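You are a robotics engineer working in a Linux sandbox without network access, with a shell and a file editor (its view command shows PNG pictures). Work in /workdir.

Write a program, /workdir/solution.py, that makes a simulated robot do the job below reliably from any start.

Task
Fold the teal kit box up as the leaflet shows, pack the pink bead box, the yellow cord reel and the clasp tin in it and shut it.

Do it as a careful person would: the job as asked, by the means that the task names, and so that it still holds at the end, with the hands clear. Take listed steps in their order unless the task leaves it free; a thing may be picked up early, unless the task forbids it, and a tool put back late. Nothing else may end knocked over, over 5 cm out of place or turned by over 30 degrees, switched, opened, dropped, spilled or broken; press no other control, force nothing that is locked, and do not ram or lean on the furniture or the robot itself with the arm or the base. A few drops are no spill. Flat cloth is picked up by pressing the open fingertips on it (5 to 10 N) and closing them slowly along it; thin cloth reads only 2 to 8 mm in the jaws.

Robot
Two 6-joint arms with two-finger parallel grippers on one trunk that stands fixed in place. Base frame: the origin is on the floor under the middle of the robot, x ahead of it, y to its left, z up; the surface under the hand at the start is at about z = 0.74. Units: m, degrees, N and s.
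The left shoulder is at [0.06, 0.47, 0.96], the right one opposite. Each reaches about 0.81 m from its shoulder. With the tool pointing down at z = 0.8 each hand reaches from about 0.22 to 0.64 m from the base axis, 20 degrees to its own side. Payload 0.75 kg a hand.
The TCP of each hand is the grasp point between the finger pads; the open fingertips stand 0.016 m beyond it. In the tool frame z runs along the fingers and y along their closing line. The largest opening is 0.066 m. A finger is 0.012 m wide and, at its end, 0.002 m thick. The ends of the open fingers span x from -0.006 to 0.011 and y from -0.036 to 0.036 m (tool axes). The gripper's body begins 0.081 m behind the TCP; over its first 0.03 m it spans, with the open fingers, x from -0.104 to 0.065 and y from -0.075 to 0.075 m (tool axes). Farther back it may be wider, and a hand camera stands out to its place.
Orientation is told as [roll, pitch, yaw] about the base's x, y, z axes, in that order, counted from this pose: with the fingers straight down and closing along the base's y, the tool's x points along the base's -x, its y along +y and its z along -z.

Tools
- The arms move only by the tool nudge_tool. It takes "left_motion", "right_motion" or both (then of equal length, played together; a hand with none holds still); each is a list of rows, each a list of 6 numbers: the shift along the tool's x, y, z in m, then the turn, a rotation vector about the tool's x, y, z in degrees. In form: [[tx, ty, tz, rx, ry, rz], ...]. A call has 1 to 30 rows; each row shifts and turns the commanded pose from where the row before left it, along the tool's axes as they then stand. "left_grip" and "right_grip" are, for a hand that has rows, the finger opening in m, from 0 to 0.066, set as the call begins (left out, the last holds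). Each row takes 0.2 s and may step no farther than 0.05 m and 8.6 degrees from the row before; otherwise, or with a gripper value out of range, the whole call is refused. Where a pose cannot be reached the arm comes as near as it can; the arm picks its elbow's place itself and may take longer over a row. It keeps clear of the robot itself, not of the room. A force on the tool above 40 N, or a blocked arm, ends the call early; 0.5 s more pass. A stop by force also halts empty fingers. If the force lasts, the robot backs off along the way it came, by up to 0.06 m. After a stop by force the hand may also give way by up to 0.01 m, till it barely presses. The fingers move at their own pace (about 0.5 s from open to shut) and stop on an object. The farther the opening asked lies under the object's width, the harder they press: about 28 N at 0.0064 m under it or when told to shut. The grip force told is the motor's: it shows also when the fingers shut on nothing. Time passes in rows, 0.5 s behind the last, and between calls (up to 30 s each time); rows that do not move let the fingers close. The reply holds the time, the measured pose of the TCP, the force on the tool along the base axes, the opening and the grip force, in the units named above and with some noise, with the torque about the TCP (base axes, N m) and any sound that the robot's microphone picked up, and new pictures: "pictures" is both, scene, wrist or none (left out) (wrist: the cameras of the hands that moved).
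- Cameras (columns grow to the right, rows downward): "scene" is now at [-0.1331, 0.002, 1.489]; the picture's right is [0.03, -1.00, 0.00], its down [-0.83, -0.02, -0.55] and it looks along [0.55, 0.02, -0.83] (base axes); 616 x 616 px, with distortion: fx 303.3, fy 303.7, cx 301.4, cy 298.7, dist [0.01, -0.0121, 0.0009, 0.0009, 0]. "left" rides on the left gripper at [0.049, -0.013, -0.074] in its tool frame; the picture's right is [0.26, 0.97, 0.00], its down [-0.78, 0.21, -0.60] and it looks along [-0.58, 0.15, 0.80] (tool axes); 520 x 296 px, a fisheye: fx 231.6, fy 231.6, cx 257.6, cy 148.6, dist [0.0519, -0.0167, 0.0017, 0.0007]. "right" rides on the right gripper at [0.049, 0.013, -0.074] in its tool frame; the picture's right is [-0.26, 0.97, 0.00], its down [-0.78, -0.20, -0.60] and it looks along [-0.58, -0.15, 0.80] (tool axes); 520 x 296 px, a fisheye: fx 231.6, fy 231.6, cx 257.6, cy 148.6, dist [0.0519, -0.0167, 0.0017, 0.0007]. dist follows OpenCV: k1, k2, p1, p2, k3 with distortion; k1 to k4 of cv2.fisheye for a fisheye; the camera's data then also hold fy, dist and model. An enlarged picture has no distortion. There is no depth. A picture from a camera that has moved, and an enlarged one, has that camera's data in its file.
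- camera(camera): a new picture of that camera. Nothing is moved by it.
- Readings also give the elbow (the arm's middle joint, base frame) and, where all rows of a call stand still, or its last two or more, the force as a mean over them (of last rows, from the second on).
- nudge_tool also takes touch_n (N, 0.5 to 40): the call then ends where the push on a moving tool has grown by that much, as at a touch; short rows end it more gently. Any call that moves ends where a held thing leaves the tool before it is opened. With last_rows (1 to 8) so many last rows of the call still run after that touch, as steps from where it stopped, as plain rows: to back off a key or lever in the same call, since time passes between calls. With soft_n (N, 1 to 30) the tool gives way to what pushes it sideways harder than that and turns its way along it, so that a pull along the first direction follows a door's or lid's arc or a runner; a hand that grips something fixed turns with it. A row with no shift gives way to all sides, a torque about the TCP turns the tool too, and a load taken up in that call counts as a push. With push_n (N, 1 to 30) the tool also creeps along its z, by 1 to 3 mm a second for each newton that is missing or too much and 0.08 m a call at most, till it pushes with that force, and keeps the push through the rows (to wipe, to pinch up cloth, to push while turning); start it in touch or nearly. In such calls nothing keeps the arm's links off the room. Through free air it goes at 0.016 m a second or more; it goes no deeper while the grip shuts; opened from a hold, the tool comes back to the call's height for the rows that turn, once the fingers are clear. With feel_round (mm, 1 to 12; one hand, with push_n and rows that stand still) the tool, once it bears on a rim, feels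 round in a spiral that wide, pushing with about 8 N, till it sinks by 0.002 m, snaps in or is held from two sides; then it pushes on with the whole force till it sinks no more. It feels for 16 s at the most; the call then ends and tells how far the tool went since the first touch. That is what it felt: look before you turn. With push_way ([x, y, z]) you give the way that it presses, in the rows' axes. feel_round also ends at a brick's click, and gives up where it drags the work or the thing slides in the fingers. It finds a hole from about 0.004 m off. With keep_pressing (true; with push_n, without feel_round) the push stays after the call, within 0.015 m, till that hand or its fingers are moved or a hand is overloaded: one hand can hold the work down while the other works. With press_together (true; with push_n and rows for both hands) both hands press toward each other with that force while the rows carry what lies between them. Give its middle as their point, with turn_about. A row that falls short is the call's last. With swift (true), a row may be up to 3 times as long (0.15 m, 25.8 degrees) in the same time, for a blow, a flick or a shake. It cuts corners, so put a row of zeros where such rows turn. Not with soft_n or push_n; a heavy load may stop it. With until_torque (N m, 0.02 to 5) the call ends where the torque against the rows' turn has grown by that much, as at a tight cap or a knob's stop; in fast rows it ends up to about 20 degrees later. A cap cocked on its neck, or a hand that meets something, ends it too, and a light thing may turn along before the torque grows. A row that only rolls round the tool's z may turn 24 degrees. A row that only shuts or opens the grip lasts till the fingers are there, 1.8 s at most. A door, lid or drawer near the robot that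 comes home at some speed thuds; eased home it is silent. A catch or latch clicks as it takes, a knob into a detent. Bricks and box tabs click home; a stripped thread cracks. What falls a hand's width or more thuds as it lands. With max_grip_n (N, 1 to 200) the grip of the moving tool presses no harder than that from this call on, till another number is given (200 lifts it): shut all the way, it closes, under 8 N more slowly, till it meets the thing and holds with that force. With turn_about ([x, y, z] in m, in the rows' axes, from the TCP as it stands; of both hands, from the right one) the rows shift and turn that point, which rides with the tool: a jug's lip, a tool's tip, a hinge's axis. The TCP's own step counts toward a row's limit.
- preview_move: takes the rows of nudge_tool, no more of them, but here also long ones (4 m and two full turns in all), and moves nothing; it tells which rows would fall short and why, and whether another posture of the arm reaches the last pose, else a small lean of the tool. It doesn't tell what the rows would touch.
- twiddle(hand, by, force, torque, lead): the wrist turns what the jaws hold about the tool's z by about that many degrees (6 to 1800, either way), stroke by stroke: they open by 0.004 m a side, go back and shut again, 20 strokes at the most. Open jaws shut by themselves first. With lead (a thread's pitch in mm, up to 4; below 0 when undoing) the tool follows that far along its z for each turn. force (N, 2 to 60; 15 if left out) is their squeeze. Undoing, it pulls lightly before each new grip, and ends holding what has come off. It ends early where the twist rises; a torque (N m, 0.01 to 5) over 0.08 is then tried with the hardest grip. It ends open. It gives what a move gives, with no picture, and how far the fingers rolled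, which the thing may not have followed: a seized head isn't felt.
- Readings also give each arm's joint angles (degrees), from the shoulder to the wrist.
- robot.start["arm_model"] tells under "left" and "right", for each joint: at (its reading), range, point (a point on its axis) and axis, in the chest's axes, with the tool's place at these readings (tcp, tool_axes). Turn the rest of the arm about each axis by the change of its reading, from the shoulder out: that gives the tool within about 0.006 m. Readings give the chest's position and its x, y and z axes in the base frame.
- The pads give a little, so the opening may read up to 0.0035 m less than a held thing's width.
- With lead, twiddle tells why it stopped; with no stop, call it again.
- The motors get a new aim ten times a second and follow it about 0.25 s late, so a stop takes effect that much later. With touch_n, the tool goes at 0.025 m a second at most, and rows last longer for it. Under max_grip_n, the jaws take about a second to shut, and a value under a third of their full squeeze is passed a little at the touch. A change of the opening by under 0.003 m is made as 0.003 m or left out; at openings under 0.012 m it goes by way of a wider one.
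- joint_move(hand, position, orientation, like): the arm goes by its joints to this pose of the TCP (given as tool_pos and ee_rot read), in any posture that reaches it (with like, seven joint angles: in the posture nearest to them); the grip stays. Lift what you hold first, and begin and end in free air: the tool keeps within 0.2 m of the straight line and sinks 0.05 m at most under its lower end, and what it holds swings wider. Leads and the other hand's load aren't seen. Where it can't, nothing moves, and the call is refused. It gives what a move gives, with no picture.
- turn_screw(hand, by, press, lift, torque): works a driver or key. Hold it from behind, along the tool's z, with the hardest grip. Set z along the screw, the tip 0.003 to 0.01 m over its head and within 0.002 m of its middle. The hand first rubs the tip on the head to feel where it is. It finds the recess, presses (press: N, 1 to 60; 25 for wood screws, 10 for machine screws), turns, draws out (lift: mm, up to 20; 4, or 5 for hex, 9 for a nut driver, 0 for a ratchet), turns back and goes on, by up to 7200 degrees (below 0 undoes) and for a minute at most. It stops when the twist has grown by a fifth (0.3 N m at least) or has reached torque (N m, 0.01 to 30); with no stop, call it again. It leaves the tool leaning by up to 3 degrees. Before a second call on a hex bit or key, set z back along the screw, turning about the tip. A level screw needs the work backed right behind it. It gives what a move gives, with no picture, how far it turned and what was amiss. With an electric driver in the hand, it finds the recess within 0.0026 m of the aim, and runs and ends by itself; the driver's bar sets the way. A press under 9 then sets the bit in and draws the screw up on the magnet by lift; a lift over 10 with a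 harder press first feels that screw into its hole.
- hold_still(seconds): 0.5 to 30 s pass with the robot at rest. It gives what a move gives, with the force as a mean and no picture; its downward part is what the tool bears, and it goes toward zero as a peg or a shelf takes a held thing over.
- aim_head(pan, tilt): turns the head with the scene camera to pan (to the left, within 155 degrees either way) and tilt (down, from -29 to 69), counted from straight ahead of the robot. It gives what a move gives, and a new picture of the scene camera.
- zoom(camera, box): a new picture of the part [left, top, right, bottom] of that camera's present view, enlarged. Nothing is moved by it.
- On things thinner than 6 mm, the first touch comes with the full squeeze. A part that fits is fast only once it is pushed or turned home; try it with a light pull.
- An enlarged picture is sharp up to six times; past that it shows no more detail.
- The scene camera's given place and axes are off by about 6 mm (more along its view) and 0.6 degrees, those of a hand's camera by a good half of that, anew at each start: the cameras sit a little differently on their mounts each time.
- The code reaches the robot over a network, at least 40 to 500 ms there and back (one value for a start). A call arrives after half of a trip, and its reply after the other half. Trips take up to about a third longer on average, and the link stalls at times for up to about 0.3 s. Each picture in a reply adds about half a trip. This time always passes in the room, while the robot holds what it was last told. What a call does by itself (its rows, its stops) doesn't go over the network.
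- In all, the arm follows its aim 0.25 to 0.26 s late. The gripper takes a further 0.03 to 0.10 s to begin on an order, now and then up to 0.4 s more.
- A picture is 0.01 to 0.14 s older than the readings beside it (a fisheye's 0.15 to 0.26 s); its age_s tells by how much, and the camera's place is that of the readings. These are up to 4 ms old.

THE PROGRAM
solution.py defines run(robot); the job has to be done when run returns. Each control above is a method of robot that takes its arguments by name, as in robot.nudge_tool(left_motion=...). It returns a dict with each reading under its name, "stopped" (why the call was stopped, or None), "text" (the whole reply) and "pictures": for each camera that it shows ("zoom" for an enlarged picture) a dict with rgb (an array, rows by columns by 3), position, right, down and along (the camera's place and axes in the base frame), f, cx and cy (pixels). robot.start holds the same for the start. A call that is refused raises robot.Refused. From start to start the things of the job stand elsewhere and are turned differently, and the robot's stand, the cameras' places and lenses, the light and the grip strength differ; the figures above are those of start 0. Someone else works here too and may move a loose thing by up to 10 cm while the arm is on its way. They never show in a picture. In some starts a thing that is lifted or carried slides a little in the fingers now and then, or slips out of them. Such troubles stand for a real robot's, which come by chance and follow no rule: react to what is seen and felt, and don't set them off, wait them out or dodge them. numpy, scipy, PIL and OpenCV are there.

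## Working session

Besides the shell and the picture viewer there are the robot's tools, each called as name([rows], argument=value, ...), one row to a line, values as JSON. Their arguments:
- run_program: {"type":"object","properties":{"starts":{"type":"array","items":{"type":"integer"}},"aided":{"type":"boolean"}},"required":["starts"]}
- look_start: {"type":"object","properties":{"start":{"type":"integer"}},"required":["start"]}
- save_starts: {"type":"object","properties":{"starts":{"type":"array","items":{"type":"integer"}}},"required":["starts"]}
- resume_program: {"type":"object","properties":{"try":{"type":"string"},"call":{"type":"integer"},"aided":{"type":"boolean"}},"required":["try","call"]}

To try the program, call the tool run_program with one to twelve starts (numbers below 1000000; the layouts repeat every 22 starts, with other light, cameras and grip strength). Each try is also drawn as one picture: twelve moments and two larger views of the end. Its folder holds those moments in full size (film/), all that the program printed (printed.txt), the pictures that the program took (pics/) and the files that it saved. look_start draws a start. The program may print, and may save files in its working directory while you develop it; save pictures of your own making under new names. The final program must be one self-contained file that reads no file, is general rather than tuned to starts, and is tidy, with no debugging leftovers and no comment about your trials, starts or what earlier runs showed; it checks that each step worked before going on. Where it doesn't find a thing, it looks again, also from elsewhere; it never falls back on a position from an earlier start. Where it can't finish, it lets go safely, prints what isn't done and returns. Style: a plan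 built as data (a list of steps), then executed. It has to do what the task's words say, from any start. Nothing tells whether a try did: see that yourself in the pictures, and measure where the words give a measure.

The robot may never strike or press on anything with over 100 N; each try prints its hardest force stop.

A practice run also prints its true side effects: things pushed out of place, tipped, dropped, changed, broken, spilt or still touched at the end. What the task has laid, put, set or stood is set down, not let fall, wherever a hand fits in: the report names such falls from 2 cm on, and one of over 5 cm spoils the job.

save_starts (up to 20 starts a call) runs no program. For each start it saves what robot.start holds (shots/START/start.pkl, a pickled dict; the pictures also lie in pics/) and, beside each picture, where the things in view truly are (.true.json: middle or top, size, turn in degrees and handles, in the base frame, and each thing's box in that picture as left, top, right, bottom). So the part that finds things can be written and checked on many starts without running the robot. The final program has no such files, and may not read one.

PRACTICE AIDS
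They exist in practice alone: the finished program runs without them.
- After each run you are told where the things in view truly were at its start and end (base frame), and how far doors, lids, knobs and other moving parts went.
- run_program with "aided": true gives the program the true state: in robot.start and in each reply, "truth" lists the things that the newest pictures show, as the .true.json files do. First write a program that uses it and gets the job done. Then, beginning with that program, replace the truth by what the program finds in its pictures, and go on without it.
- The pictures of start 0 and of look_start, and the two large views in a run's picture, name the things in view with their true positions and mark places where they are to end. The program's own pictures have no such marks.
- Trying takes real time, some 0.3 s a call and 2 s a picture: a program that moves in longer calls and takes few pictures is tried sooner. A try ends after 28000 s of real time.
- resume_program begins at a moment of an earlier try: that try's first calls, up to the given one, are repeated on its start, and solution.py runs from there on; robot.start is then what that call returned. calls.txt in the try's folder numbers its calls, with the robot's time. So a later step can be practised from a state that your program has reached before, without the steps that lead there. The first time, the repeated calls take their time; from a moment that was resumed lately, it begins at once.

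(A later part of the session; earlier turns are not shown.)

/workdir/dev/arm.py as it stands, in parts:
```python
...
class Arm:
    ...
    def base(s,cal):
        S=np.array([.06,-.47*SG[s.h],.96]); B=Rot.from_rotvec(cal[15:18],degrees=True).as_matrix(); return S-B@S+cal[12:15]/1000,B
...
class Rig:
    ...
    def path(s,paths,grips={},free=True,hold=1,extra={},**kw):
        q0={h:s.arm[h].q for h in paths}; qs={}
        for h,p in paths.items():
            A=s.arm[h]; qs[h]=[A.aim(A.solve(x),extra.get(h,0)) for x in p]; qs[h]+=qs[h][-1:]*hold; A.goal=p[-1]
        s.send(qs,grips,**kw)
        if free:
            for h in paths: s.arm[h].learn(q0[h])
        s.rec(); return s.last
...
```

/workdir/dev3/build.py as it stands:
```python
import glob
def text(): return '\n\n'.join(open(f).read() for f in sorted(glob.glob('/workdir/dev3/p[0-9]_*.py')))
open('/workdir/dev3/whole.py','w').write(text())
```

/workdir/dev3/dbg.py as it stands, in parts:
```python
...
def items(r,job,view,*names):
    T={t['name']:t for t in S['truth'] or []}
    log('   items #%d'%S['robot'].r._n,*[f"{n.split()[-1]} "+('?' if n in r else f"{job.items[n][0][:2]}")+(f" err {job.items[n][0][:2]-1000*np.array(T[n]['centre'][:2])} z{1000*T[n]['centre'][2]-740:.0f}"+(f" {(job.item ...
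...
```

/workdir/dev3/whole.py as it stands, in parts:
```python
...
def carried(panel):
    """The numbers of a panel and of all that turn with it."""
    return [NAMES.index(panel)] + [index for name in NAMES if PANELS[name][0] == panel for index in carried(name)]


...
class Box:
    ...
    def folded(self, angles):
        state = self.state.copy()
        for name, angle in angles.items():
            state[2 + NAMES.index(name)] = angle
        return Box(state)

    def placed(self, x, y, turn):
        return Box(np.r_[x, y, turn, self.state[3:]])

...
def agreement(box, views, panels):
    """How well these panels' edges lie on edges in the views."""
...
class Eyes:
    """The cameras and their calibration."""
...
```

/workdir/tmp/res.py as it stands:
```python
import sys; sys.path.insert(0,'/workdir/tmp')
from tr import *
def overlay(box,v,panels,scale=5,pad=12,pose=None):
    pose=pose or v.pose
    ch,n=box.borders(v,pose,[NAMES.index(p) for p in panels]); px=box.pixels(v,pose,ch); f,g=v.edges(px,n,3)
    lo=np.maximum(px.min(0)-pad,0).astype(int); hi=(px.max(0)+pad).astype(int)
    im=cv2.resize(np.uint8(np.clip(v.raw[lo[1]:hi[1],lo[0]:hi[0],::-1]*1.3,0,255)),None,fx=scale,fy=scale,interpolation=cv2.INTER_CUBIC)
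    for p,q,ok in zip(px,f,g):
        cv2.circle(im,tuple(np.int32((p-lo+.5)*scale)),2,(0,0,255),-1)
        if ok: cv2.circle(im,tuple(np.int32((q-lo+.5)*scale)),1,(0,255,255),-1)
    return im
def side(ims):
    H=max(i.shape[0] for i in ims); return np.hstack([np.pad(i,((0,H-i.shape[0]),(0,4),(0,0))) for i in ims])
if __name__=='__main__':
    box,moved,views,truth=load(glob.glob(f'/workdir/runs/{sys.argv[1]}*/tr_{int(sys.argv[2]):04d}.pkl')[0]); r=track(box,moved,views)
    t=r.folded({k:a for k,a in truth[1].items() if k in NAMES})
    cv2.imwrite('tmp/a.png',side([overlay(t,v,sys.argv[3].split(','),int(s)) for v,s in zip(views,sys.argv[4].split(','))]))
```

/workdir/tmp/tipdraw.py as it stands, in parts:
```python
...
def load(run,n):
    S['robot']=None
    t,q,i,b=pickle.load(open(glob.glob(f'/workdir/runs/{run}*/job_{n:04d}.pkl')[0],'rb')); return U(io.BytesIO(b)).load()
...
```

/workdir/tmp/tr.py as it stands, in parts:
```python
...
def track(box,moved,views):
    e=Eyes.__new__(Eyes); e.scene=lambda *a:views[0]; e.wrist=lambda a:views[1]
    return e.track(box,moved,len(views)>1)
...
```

resume_program(try="079_start12", call=906, aided=true)

```text
start 12: the program ran to its end; ended at 1545 s after 51 calls; force stops 1, the hardest at 40 N; side effects: none; picture: runs/080_start12/film.png
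truly, at the start (base frame, m): teal kit box middle [0.396, -0.041, 0.741], turned 175.0 degrees; pink bead box middle [0.558, 0.284, 0.75], turned -122.0 degrees; teal kit box inside top [0.395, -0.043, 0.743], turned 175.0 degrees; yellow cord reel middle [0.307, 0.268, 0.75], turned -45.0 degrees; clasp tin middle [0.39, -0.469, 0.749], turned 48.0 degrees; teal kit box right front ear middle [0.293, 0.081, 0.741], turned to -0.0 degrees (shut 90.0, open 0.0); teal kit box wall top middle [0.408, 0.102, 0.741], turned to -0.0 degrees (shut 90.0, open 0.0); teal kit box front wall middle [0.406, 0.072, 0.741], turned to -0.0 degrees (shut 90.0, open 0.0); teal kit box inner wall middle [0.411, 0.131, 0.741], turned to -0.0 degrees (shut 90.0, open 0.0); teal kit box right side middle [0.283, -0.031, 0.741], turned to -0.0 degrees (shut 90.0, open 0.0); teal kit box right back ear middle [0.273, -0.143, 0.741], turned to 0.0 degrees (shut 90.0, open 0.0); teal kit box back wall middle [0.386, -0.154, 0.741], turned to -0.0 degrees (shut 90.0, open 0.0); teal kit box left front ear middle [0.518, 0.061, 0.741], turned to -0.0 degrees (shut 90.0, open 0.0); teal kit box right lid wing middle [0.274, -0.256, 0.741], turned to 0.0 degrees (shut 90.0, open 0.0); teal kit box lid middle [0.376, -0.261, 0.741], turned to 0.0 degrees (shut 90.0, open 0.0); teal kit box left side middle [0.508, -0.051, 0.741], turned to -0.0 degrees (shut 90.0, open 0.0)
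truly, at the end (base frame, m): teal kit box middle [0.332, 0.408, 0.741], turned -180.0 degrees; pink bead box middle [0.31, 0.445, 0.753], turned 142.0 degrees; yellow cord reel middle [0.38, 0.461, 0.753], turned -73.0 degrees; clasp tin middle [0.27, 0.411, 0.752], turned 20.0 degrees; teal kit box lid flap middle [0.332, 0.323, 0.944], turned to 76.3 degrees (shut 90.0, open 0.0); teal kit box wall top middle [0.332, 0.492, 0.795], turned to 90.5 degrees (shut 90.0, open 0.0); teal kit box right lid wing middle [0.249, 0.314, 0.862], turned to 89.1 degrees (shut 90.0, open 0.0); teal kit box lid middle [0.332, 0.293, 0.86], turned to 50.9 degrees (shut 90.0, open 0.0); teal kit box left lid wing middle [0.414, 0.314, 0.862], turned to 88.4 degrees (shut 90.0, open 0.0); teal kit box inner wall middle [0.332, 0.488, 0.768], turned to 88.7 degrees (shut 90.0, open 0.0); teal kit box front wall middle [0.332, 0.495, 0.768], turned to 89.5 degrees (shut 90.0, open 0.0); teal kit box right front ear middle [0.274, 0.492, 0.768], turned to 89.6 degrees (shut 90.0, open 0.0); teal kit box right side middle [0.245, 0.408, 0.768], turned to 89.4 degrees (shut 90.0, open 0.0); teal kit box left side middle [0.418, 0.408, 0.768], turned to 89.4 degrees (shut 90.0, open 0.0); teal kit box right back ear middle [0.274, 0.324, 0.768], turned to 87.8 degrees (shut 90.0, open 0.0); teal kit box back wall middle [0.332, 0.303, 0.76], turned to 45.1 degrees (shut 90.0, open 0.0)
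truly, parts that move: teal kit box right front ear turns from 90 (shut) to 0 (open) degrees: -0 at the start, -9.4 to 167 on the way, 89.6 at the end; teal kit box wall top turns from 90 (shut) to 0 (open) degrees: -0 at the start, -5 to 98.1 on the way, 90.5 at the end; teal kit box front wall turns from 90 (shut) to 0 (open) degrees: -0 at the start, -2.2 to 90.8 on the way, 89.5 at the end; teal kit box inner wall turns from 90 (shut) to 0 (open) degrees: -0 at the start, -0 to 100.7 on the way, 88.7 at the end; teal kit box right side turns from 90 (shut) to 0 (open) degrees: -0 at the start, -0 to 141.3 on the way, 89.4 at the end; teal kit box right back ear turns from 90 (shut) to 0 (open) degrees: 0 at the start, -9.6 to 166.1 on the way, 87.8 at the end; teal kit box back wall turns from 90 (shut) to 0 (open) degrees: -0 at the start, -0.6 to 90.5 on the way, 45.1 at the end; teal kit box left front ear turns from 90 (shut) to 0 (open) degrees: -0 at the start, -27.3 to 162.9 on the way, 89.6 at the end
```

resume_program(try="079_start2", call=894, aided=true)

```text
start 2: the program ran to its end; ended at 1422 s after 54 calls; force stops 2, the hardest at 43 N; side effects: none; picture: runs/081_start2/film.png
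truly, at the start (base frame, m): teal kit box middle [0.38, 0.095, 0.741], turned 177.0 degrees; pink bead box middle [0.36, 0.435, 0.75], turned 171.0 degrees; teal kit box inside top [0.38, 0.094, 0.743], turned 177.0 degrees; yellow cord reel middle [0.619, 0.251, 0.75], turned 124.0 degrees; clasp tin middle [0.365, -0.405, 0.749], turned -60.0 degrees; teal kit box back wall middle [0.373, -0.018, 0.741], turned to -0.0 degrees (shut 90.0, open 0.0); teal kit box lid middle [0.367, -0.125, 0.741], turned to 0.0 degrees (shut 90.0, open 0.0); teal kit box right back ear middle [0.26, -0.01, 0.741], turned to 0.0 degrees (shut 90.0, open 0.0); teal kit box right lid wing middle [0.265, -0.123, 0.741], turned to 0.0 degrees (shut 90.0, open 0.0); teal kit box left lid wing middle [0.469, -0.135, 0.741], turned to 0.0 degrees (shut 90.0, open 0.0); teal kit box left back ear middle [0.486, -0.023, 0.741], turned to 0.0 degrees (shut 90.0, open 0.0); teal kit box lid flap middle [0.361, -0.229, 0.741], turned to 0.0 degrees (shut 90.0, open 0.0); teal kit box right side middle [0.267, 0.102, 0.741], turned to -0.0 degrees (shut 90.0, open 0.0); teal kit box wall top middle [0.388, 0.238, 0.741], turned to -0.0 degrees (shut 90.0, open 0.0); teal kit box front wall middle [0.386, 0.209, 0.741], turned to -0.0 degrees (shut 90.0, open 0.0); teal kit box inner wall middle [0.389, 0.268, 0.741], turned to -0.0 degrees (shut 90.0, open 0.0)
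truly, at the end (base frame, m): teal kit box middle [0.392, 0.076, 0.741], turned -179.0 degrees; pink bead box middle [0.366, 0.101, 0.753], turned 136.0 degrees; teal kit box inside top [0.392, 0.075, 0.743], turned -179.0 degrees; resin bangle middle [0.53, -0.73, 0.889], turned 0.0 degrees; teal kit box wall top middle [0.39, 0.16, 0.794], turned to 91.9 degrees (shut 90.0, open 0.0); teal kit box lid flap middle [0.39, 0.151, 0.797], turned to 92.0 degrees (shut 90.0, open 0.0); teal kit box right front ear middle [0.332, 0.158, 0.768], turned to 89.6 degrees (shut 90.0, open 0.0); teal kit box front wall middle [0.39, 0.163, 0.768], turned to 89.5 degrees (shut 90.0, open 0.0); teal kit box inner wall middle [0.39, 0.156, 0.768], turned to 87.4 degrees (shut 90.0, open 0.0)
truly, parts that move: teal kit box back wall turns from 90 (shut) to 0 (open) degrees: -0 at the start, -0.7 to 90.5 on the way, 86.9 at the end; teal kit box lid turns from 90 (shut) to 0 (open) degrees: 0 at the start, -1.6 to 92.4 on the way, 84.5 at the end; teal kit box right back ear turns from 90 (shut) to 0 (open) degrees: 0 at the start, -11.8 to 167.9 on the way, 89.4 at the end; teal kit box right lid wing turns from 90 (shut) to 0 (open) degrees: 0 at the start, 0 to 158.8 on the way, 88 at the end; teal kit box left lid wing turns from 90 (shut) to 0 (open) degrees: 0 at the start, 0 to 157.5 on the way, 87.9 at the end; teal kit box left back ear turns from 90 (shut) to 0 (open) degrees: 0 at the start, -31.9 to 163.9 on the way, 89.4 at the end; teal kit box lid flap turns from 90 (shut) to 0 (open) degrees: 0 at the start, 0 to 137.5 on the way, 92 at the end; teal kit box right side turns from 90 (shut) to 0 (open) degrees: -0 at the start, -0 to 142.1 on the way, 89.7 at the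 end
```

```bash
cd /workdir; for r in 080 081; do tail -n +5 runs/${r}_*/log.txt | cut -c1-170; done
```

```text
   look 77 #10 [396.3  55.9   0. ] err [ 3.9 -5.7 -0.3] wt=90(85) iw=90(94)
  #13 aim [180.2 103. ] f1=[180.1 102.8] f2=[221.4  56.9] a=-48 w=62 F=[-0.  0.] lid=10 lf=71 llw=89 rlw=89
  #14 aim [-41.9 169.9] f1=[-41.3 171.1] f2=[  0.  125.1] a=-48 w=62 F=[4. 2.] bw=88 lid=21 lf=71 llw=89 rlw=89 [-6.7  5. ]
  #15 aim [-35.   90.5] f1=[-35.8  95.3] f2=[ 5.4 48.8] a=-49 w=62 F=[1. 4.] bw=90 lid=41 lf=70 llw=89 [-7.7  1. ]
  #21 aim [48 70] f1=[48.2 68.2] f2=[48.2 68.2] a=-45 w=0 F=[-1. -2.] bw=90 lid=58 lf=70 llw=89 [-161.5    1. ]
   look 41 #22 [395.1  58.3   0.7] err [ 3.8 -9.4 -0.3] lid=57(58)
  #23 aim [169.5 142.2] f1=[170.3 140.8] f2=[170.3 140.8] a=-45 w=0 F=[ 0. -2.] bw=90 lid=58 lf=70 llw=89 rlw=89 [10.4  1. ]
  #24 aim [145.  118.6] f1=[146.3 119.5] f2=[146.3 119.5] a=-45 w=0 F=[7. 2.] bw=89 lid=60 lf=121 llw=89 rlw=89 [9.4 1. ]
  #25 aim [-44.1  78.3] f1=[-45.9  79.1] f2=[-0.8 36.4] a=-43 w=62 F=[ 9. 11.] bw=90 lid=60 lf=129 llw=89 rlw=89 [-11.7   1. ]
  #26 aim [147.9 109.2] f1=[146.5 110.6] f2=[146.5 110.6] a=-45 w=0 F=[3. 2.] bw=90 lid=61 lf=128 llw=89 [10.3  1. ]
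  #27 aim [-45.5  75.5] f1=[-47.   78.2] f2=[-0.8 36.7] a=-42 w=62 F=[9. 9.] bw=90 lid=62 lf=130 llw=89 [-12.7   1. ]
  #28 aim [151.   99.8] f1=[149.  100.4] f2=[149.  100.4] a=-45 w=0 F=[2. 2.] bw=90 lid=64 lf=128 llw=89 [10.3  1. ]
  #29 aim [-46.7  72.6] f1=[-49.3  76.4] f2=[-2.  36.7] a=-40 w=62 F=[7. 8.] bw=90 lid=64 lf=130 llw=89 [-13.7   1. ]
  #30 aim [153.6  90.2] f1=[151.9  90.6] f2=[151.9  90.6] a=-45 w=0 F=[2. 0.] bw=89 lid=69 lf=129 llw=89 [11.3  1. ]
  #31 aim [-47.8  69.6] f1=[-50.1  73.7] f2=[-1.7 34.8] a=-39 w=62 F=[5. 6.] bw=90 lid=69 lf=130 llw=89 [-13.7   1. ]
  #32 aim [155.5  80.5] f1=[153.7  80.6] f2=[153.7  80.6] a=-45 w=0 F=[3. 1.] bw=89 lid=73 lf=129 llw=89 [11.3  1. ]
  #33 aim [-48.6  66.6] f1=[-51.1  70.6] f2=[-2.  33.1] a=-37 w=62 F=[6. 7.] bw=90 lid=73 lf=130 llw=89 [-13.7   1. ]
  #34 aim [156.8  70.7] f1=[156.1  69.9] f2=[156.1  69.9] a=-45 w=0 F=[4. 1.] bw=88 lid=78 lf=126 llw=89 [11.3  1. ]
  #35 aim [-49.2  63.5] f1=[-51.8  68.1] f2=[-2.  31.5] a=-36 w=62 F=[6. 8.] bw=89 lid=78 lf=126 llw=89 [-13.7   1. ]
  #36 aim [157.5  60.8] f1=[156.9  59.6] f2=[156.9  59.6] a=-45 w=0 F=[4. 2.] bw=87 lid=82 lf=122 llw=89 [11.3  1. ]
  #40 aim [148  92] f1=[149.1  91.1] f2=[149.1  91.1] a=-45 w=0 F=[-0.  2.] bw=87 lid=88 lf=110 llw=88 [11.3  1. ]
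  #41 aim [148  80] f1=[150.   76.4] f2=[150.   76.4] a=-44 w=0 F=[0. 1.] bw=87 lid=88 lf=110 llw=88 [11.3  1. ]
  #42 aim [148  66] f1=[148.1  68.1] f2=[148.1  68.1] a=-45 w=0 F=[1. 6.] bw=87 lid=89 lf=110 llw=88 [11.3  1. ]
  #43 aim [-23.8  91.7] f1=[-22.5  78.1] f2=[27.8 42.2] a=-36 w=62 F=[-2. -2.] bw=87 lid=89 lf=111 llw=88 [-13.7   1. ]
  #44 aim [148  66] f1=[147.7  68.1] f2=[147.7  68.1] a=-45 w=0 F=[0. 7.] bw=87 lid=89 lf=111 llw=88 [11.3  1. ]
  #45 aim [148  58] f1=[146.7  67.3] f2=[146.7  67.3] a=-46 w=0 F=[ 4. 16.] bw=87 lid=89 lf=112 llw=88 [11.3  1. ]
  #46 aim [148  53] f1=[144.7  66.5] f2=[144.7  66.5] a=-46 w=0 F=[ 4. 19.] bw=88 lid=89 lf=114 llw=88 [11.3  1. ]
## trouble (shut the lid): the lid does not go down
GAVE UP
   look 70 #10 [397.4  62.3   1.6] err [ 5.6 -1.1  1.1]
  #15 aim [187.9  86.6] f1=[188.4  85.1] f2=[230.   39.7] a=-48 w=62 F=[1. 1.] lid=-1 lf=69 llw=87 rlw=88
  #16 aim [-21.8 176.6] f1=[-20.6 175.3] f2=[ 21.  129.9] a=-48 w=62 F=[4. 1.] bw=90 lid=9 lf=69 llw=87 rlw=88 [-2.4  5. ]
  #17 aim [-35.   90.5] f1=[-35.6  95.1] f2=[ 5.6 48.9] a=-48 w=62 F=[1. 4.] bw=90 lid=41 lf=68 llw=87 [-4.4  1. ]
  #24 aim [48 70] f1=[48.3 68. ] f2=[48.3 68. ] a=-45 w=0 F=[-2. -2.] bw=90 lid=58 lf=68 llw=88 [-165.8    1. ]
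   look 45 #25 [394.   64.6   0.9] err [ 3.3 -5.4 -0.1] lid=58(58)
  #26 aim [169.8 142.8] f1=[170.7 141. ] f2=[170.7 141. ] a=-45 w=0 F=[ 0. -2.] bw=90 lid=58 lf=68 llw=88 rlw=88 [6. 1.]
  #27 aim [145.2 118.2] f1=[145.4 119.6] f2=[145.4 119.6] a=-45 w=0 F=[7. 2.] bw=90 lid=59 lf=123 llw=88 [6. 1.]
  #28 aim [-44.1  78.3] f1=[-44.8  78.7] f2=[ 0.1 35.9] a=-44 w=62 F=[10. 12.] bw=90 lid=59 lf=129 llw=88 [-8.4  1. ]
  #29 aim [148.  108.8] f1=[145.9 110.4] f2=[145.9 110.4] a=-45 w=0 F=[3. 2.] bw=90 lid=61 lf=130 llw=88 [6. 1.]
  #30 aim [-45.5  75.5] f1=[-46.2  77. ] f2=[-0.2 35.9] a=-42 w=62 F=[9. 9.] bw=90 lid=62 lf=131 llw=88 [-9.4  1. ]
  #31 aim [151.1  99.5] f1=[149.9 100.6] f2=[149.9 100.6] a=-45 w=0 F=[2. 2.] bw=90 lid=66 lf=128 llw=88 [7. 1.]
  #32 aim [-46.7  72.6] f1=[-47.6  74.6] f2=[-0.3 35.1] a=-40 w=62 F=[8. 9.] bw=90 lid=65 lf=130 llw=88 [-9.4  1. ]
  #33 aim [153.6  90. ] f1=[151.6  91.6] f2=[151.6  91.6] a=-45 w=0 F=[2. 1.] bw=90 lid=69 lf=129 llw=88 [7. 1.]
  #34 aim [-47.7  69.7] f1=[-48.7  72.4] f2=[-0.5 34.1] a=-38 w=62 F=[ 8. 10.] bw=90 lid=69 lf=130 llw=88 [-9.4  1. ]
  #35 aim [155.5  80.3] f1=[153.3  81.7] f2=[153.3  81.7] a=-45 w=0 F=[3. 1.] bw=90 lid=72 lf=129 llw=88 [7. 1.]
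  #36 aim [-48.6  66.7] f1=[-49.8  69.8] f2=[-0.4 32.4] a=-37 w=62 F=[ 8. 12.] bw=90 lid=72 lf=130 llw=88 [-9.4  1. ]
  #37 aim [156.8  70.6] f1=[155.9  70.7] f2=[155.9  70.7] a=-45 w=0 F=[4. 2.] bw=89 lid=77 lf=126 llw=88 [7. 1.]
  #38 aim [-49.2  63.6] f1=[-49.9  67. ] f2=[-0.  30.2] a=-36 w=62 F=[ 6. 11.] bw=90 lid=77 lf=126 llw=88 [-9.4  1. ]
  #39 aim [157.5  60.8] f1=[157.5  60.4] f2=[157.5  60.4] a=-45 w=0 F=[4. 1.] bw=88 lid=81 lf=123 llw=88 [7. 1.]
  #43 aim [148  92] f1=[147.4  92.3] f2=[147.4  92.3] a=-45 w=0 F=[-0.  2.] bw=89 lid=87 lf=115 llw=88 [7. 1.]
  #44 aim [148  80] f1=[148.3  78.4] f2=[148.3  78.4] a=-45 w=0 F=[0. 1.] bw=90 lid=87 lf=115 llw=88 [7. 1.]
  #45 aim [148  66] f1=[147.7  66.5] f2=[147.7  66.5] a=-45 w=0 F=[0. 4.] bw=90 lid=86 lf=115 llw=88 [7. 1.]
  #46 aim [-23.8  91.7] f1=[-23.2  79.9] f2=[26.8 43.8] a=-36 w=62 F=[-3. -2.] bw=89 lid=87 lf=114 llw=88 [-9.4  1. ]
  #47 aim [148  66] f1=[147.   66.9] f2=[147.   66.9] a=-45 w=0 F=[-0.  6.] bw=89 lid=87 lf=114 llw=88 [7. 1.]
  #48 aim [148  58] f1=[145.3  66.2] f2=[145.3  66.2] a=-46 w=0 F=[ 3. 14.] bw=88 lid=88 lf=114 llw=88 [7. 1.]
  #49 aim [148  53] f1=[144.3  65.7] f2=[144.3  65.7] a=-46 w=0 F=[ 6. 19.] bw=88 lid=88 lf=116 llw=88 [7. 1.]
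## trouble (shut the lid): the lid does not go down
GAVE UP
```

```bash
cd /workdir; cat > tmp/ov.py <<'E'
import sys; sys.path.insert(0,'/workdir/tmp')
from res import *
box,moved,views,truth=load('runs/079_start2/tr_0918.pkl'); print(truth)
t=box.folded({k:a for k,a in truth[1].items() if k in NAMES}).placed(*(truth[0]+[3.1,-1.3,0]))
a=overlay(t,views[0],NAMES,2)
box,moved,views,truth=load('runs/079_start2/tr_0898.pkl')
t=box.folded({k:a for k,a in truth[1].items() if k in NAMES}).placed(*(truth[0]+[3.1,-1.3,0]))
cv2.imwrite('tmp/a.png',side([a,overlay(t,views[0],['front wall','wall top','inner wall','near side','far side','near back ear','far back ear','back wall'],3)]))
E
python3 tmp/ov.py
```

```text
(array([391. ,  69.7,   1.3]), {'back wall': 90.5, 'wall top': 91.5, 'far back ear': 90.0, 'lid': 58.0, 'near back ear': 90.0, 'front wall': 89.5, 'inner wall': 87.7, 'flap': 68.5, 'far front ear': 89.6, 'near front ear': 89.6, 'far wing': 87.5})
```

View /workdir/tmp/a.png

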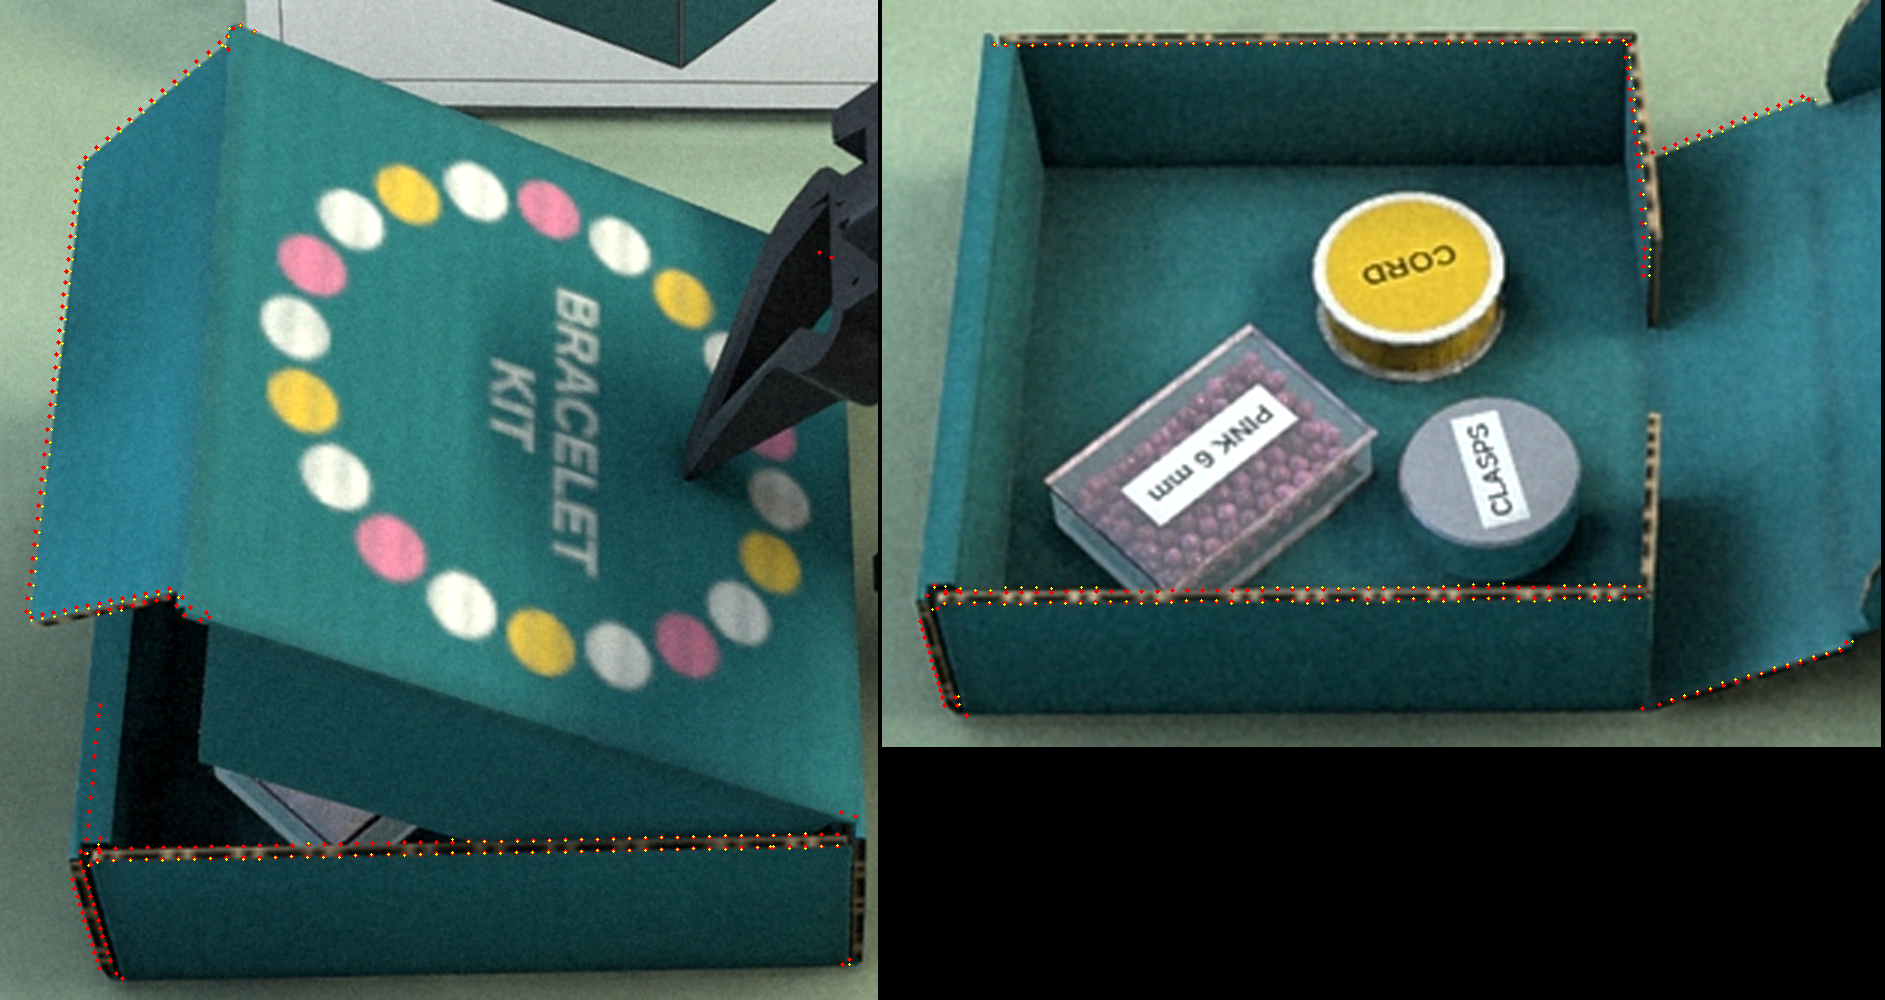

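```bash
cd /workdir && cat > tmp/reg.py <<'E'
# regression of Eyes.track on recorded looks: reg.py <runprefix> <tag> [filter]
import sys,os; os.environ['OMP_NUM_THREADS']='1'; sys.path.insert(0,'/workdir/tmp')
from tr import *
import multiprocessing as mp, collections
cv2.setNumThreads(1)
def one(f):
    box,moved,views,(pl,A)=load(f)
    if pl is None: return
    try: r=track(box,moved,views)
    except Trouble: return f,'FAIL',np.full(3,99.),{}
    d=r.state[:3]-pl; d[2]=(d[2]+180)%360-180
    return f,'+'.join(m.split()[-1] if m.split()[-1] in('side','ear','wing') else m for m in moved)+'/%d'%len(views),d,{m:r[m]-A[m] for m in moved if m in A}
if __name__=='__main__':
    fs=sorted(glob.glob(f'/workdir/runs/{sys.argv[1]}*/tr_*.pkl'))
    R=[r for r in mp.Pool(2).map(one,fs,4) if r]; base={}
    for run in {os.path.dirname(r[0]) for r in R}: base[run]=np.median([r[2] for r in R if os.path.dirname(r[0])==run],0)
    G=collections.defaultdict(list)
    for f,k,d,a in R: G[k].append((f[14:-4],d-base[os.path.dirname(f)],list(a.values()) or [0]))
    for k,g in sorted(G.items()):
        D=np.array([x[1] for x in g]); a=np.array([max(x[2],key=abs) for x in g]); w=np.argmax(abs(D[:,:2]).max(1)); v=np.argmax(abs(a))
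        print(f'{k:26} n={len(g):3} mean {D.mean(0)} max {abs(D).max(0)} {g[w][0][4:]} ang mean {a.mean():.1f} sd {a.std():.1f} max {a[v]:.0f} {g[v][0][4:]}')
E
time python3 tmp/reg.py 079; python3 - <<'E'
import sys; sys.path.insert(0,'dev'); from sub import sub
sub('p4','start, spread, (5, 3, 2))','start, spread, (11, 6, 3, 2))')
E
python3 dev3/build.py; python3 tmp/reg.py 079
```

```text
/1                         n=116 mean [-0.  -0.2 -0. ] max [1.7 3.  0.6] start12/tr_0854 ang mean 0.0 sd 0.0 max 0 start1/tr_0111
back wall+lid/1            n= 11 mean [-0.2 -0.5  0.1] max [0.5 1.5 0.6] start12/tr_0964 ang mean -1.3 sd 1.4 max -4 start19/tr_1050
back wall/1                n= 17 mean [-0.2 -0.5  0. ] max [0.9 3.1 0.6] start12/tr_0833 ang mean -0.1 sd 0.1 max -0 start1/tr_0864
back wall/2                n=  9 mean [-0.2  0.   0.2] max [0.9 0.8 0.5] start12/tr_0821 ang mean -0.1 sd 2.1 max 4 start12/tr_0821
ear/1                      n= 40 mean [0. 0. 0.] max [0.6 0.4 0.3] start12/tr_0430 ang mean -0.2 sd 0.4 max -1 start12/tr_0380
ear/2                      n= 32 mean [-0.2  0.   0. ] max [0.6 0.3 0.2] start6/tr_0449 ang mean 0.4 sd 1.0 max 3 start19/tr_0585
flap/2                     n= 34 mean [0.1 0.1 0.1] max [1.1 0.9 0.4] start4/tr_0862 ang mean 0.0 sd 1.6 max 3 start19/tr_0920
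front wall+inner wall/2    n= 10 mean [-0.1 -0.  -0.1] max [0.6 0.3 0.3] start7/tr_0809 ang mean -4.6 sd 1.5 max -7 start1/tr_0587
front wall/1               n=  8 mean [ 0.1 -0.1 -0.2] max [0.6 0.6 0.4] start1/tr_0615 ang mean 4.1 sd 0.4 max 5 start19/tr_0634
inner wall/2               n= 31 mean [-0.1  0.1 -0. ] max [0.6 0.3 0.2] start4/tr_0148 ang mean 1.2 sd 0.9 max 3 start4/tr_0148
lid/1                      n=  8 mean [-0.4 -2.9  0.1] max [0.7 4.1 0.4] start4/tr_1027 ang mean 0.0 sd 0.7 max 2 start1/tr_0984
side/1                     n= 22 mean [-0.2 -0.  -0. ] max [0.5 0.4 0.3] start12/tr_0505 ang mean -1.1 sd 8.4 max -39 start4/tr_0381
side/2                     n=153 mean [-0. -0. -0.] max [0.9 0.4 0.3] start7/tr_0496 ang mean 0.6 sd 0.7 max 4 start7/tr_0293
wing/1                     n=  1 mean [ 0.2  0.3 -0.3] max [0.2 0.3 0.3] start2/tr_0737 ang mean 0.9 sd 0.0 max 1 start2/tr_0737
wing/2                     n=109 mean [ 0.3  0.1 -0. ] max [1.1 1.  0.4] start4/tr_0644 ang mean 0.2 sd 1.5 max 5 start4/tr_0611
/1                         n=116 mean [-0.  -0.2 -0. ] max [1.7 3.  0.6] start12/tr_0854 ang mean 0.0 sd 0.0 max 0 start1/tr_0111
back wall+lid/1            n= 11 mean [-0.2 -0.5  0.1] max [0.5 1.5 0.6] start12/tr_0964 ang mean -1.3 sd 1.4 max -4 start19/tr_1050
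back wall/1                n= 17 mean [-0.2 -0.5  0. ] max [1.  3.1 0.6] start12/tr_0833 ang mean -0.1 sd 0.1 max -0 start1/tr_0864
back wall/2                n=  9 mean [-0.2  0.   0.2] max [0.8 0.9 0.5] start12/tr_0821 ang mean -0.1 sd 2.1 max 4 start12/tr_0821
ear/1                      n= 40 mean [0. 0. 0.] max [0.6 0.4 0.3] start12/tr_0430 ang mean -0.2 sd 0.4 max -1 start12/tr_0380
ear/2                      n= 32 mean [-0.2  0.   0. ] max [0.6 0.3 0.2] start6/tr_0449 ang mean 0.4 sd 1.0 max 3 start19/tr_0585
flap/2                     n= 34 mean [0.1 0.1 0.1] max [1.1 0.8 0.4] start4/tr_0862 ang mean 0.0 sd 1.6 max 3 start19/tr_0920
front wall+inner wall/2    n= 10 mean [-0.1 -0.  -0.1] max [0.6 0.3 0.3] start7/tr_0809 ang mean -4.6 sd 1.5 max -7 start1/tr_0587
front wall/1               n=  8 mean [ 0.1 -0.1 -0.2] max [0.6 0.6 0.4] start1/tr_0615 ang mean 3.8 sd 0.5 max 5 start1/tr_0615
inner wall/2               n= 31 mean [-0.1  0.1 -0. ] max [0.6 0.3 0.2] start4/tr_0148 ang mean 1.2 sd 0.9 max 3 start4/tr_0148
lid/1                      n=  8 mean [-0.4  0.1  0. ] max [0.7 4.  0.3] start19/tr_1070 ang mean 0.3 sd 0.3 max 1 start6/tr_0916
side/1                     n= 22 mean [-0.2 -0.  -0. ] max [0.5 0.4 0.3] start12/tr_0505 ang mean -1.1 sd 8.4 max -39 start4/tr_0381
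side/2                     n=153 mean [-0. -0. -0.] max [0.9 0.4 0.3] start7/tr_0496 ang mean 0.6 sd 0.7 max 4 start7/tr_0293
wing/1                     n=  1 mean [ 0.2  0.3 -0.3] max [0.2 0.3 0.3] start2/tr_0737 ang mean 0.9 sd 0.0 max 1 start2/tr_0737
wing/2                     n=109 mean [ 0.2  0.1 -0. ] max [1.  1.  0.4] start7/tr_1024 ang mean 0.2 sd 1.5 max 5 start4/tr_0611
real	0m46.869s
user	1m30.235s
sys	0m1.185s
```

```bash
cd /workdir && grep -A3 "set the far side upright #" runs/079_start4/log.txt | cut -c1-150; cat > tmp/ov.py <<'E'
import sys; sys.path.insert(0,'/workdir/tmp')
from res import *
ims=[]
for f,sc in (('start4/tr_0381',3),('start19/tr_1070',2)):
    box,moved,views,truth=load(f'runs/079_{f}.pkl'); r=track(box,moved,views); print(moved,box.state[:3],r.state[:3],truth[0],[(round(r[m]),truth[1][m]) for m in moved])
    m=list(moved)[0]; print([(int(a),round(agreement(r.folded({m:a}),views,carried(m)))) for a in np.arange(moved[m][0],moved[m][1],3)])
    ims.append(overlay(r,views[0],[NAMES[i] for i in carried(m)]+['front wall','near side'],sc))
cv2.imwrite('tmp/a.png',cv2.resize(side(ims),None,fx=.7,fy=.7))
E
python3 tmp/ov.py
```

```text
=== 5 set the far side upright #380 t=514 real=303
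   look 72 #381 [419.3  83.6  -4.2] err [-0.1  3.   0.7] fs=23(62)
   slide left want [-26.4   6.4] got [-27.9   8.8] right want [-7.2  5.7] got [-9.2  5.4] goal [419.3  83.6]
   find #401 [399.5  90.7  -2.4] err [-0.3  3.   0.4]
{'far side': (30, 100)} [419.4  83.5  -4.2] [419.3  83.6  -4.2] [419.4  80.6  -5. ] [(23, 62.3)]
[(30, 58), (33, 58), (36, 58), (39, 58), (42, 58), (45, 58), (48, 58), (51, 57), (54, 57), (57, 57), (60, 57), (63, 56), (66, 54), (69, 48), (72, 17), (75, 3), (78, 1), (81, 1), (84, 2), (87, 1), (90, 1), (93, 1), (96, 1), (99, 1)]
{'lid': (45, 72)} [390.3  64.5  -0.8] [389.2  63.   -0.6] [388.   66.7  -1.3] [(55, 54.9)]
[(45, -8), (48, -7), (51, -4), (54, 2), (57, -6), (60, -5), (63, -6), (66, -6), (69, -7)]
```

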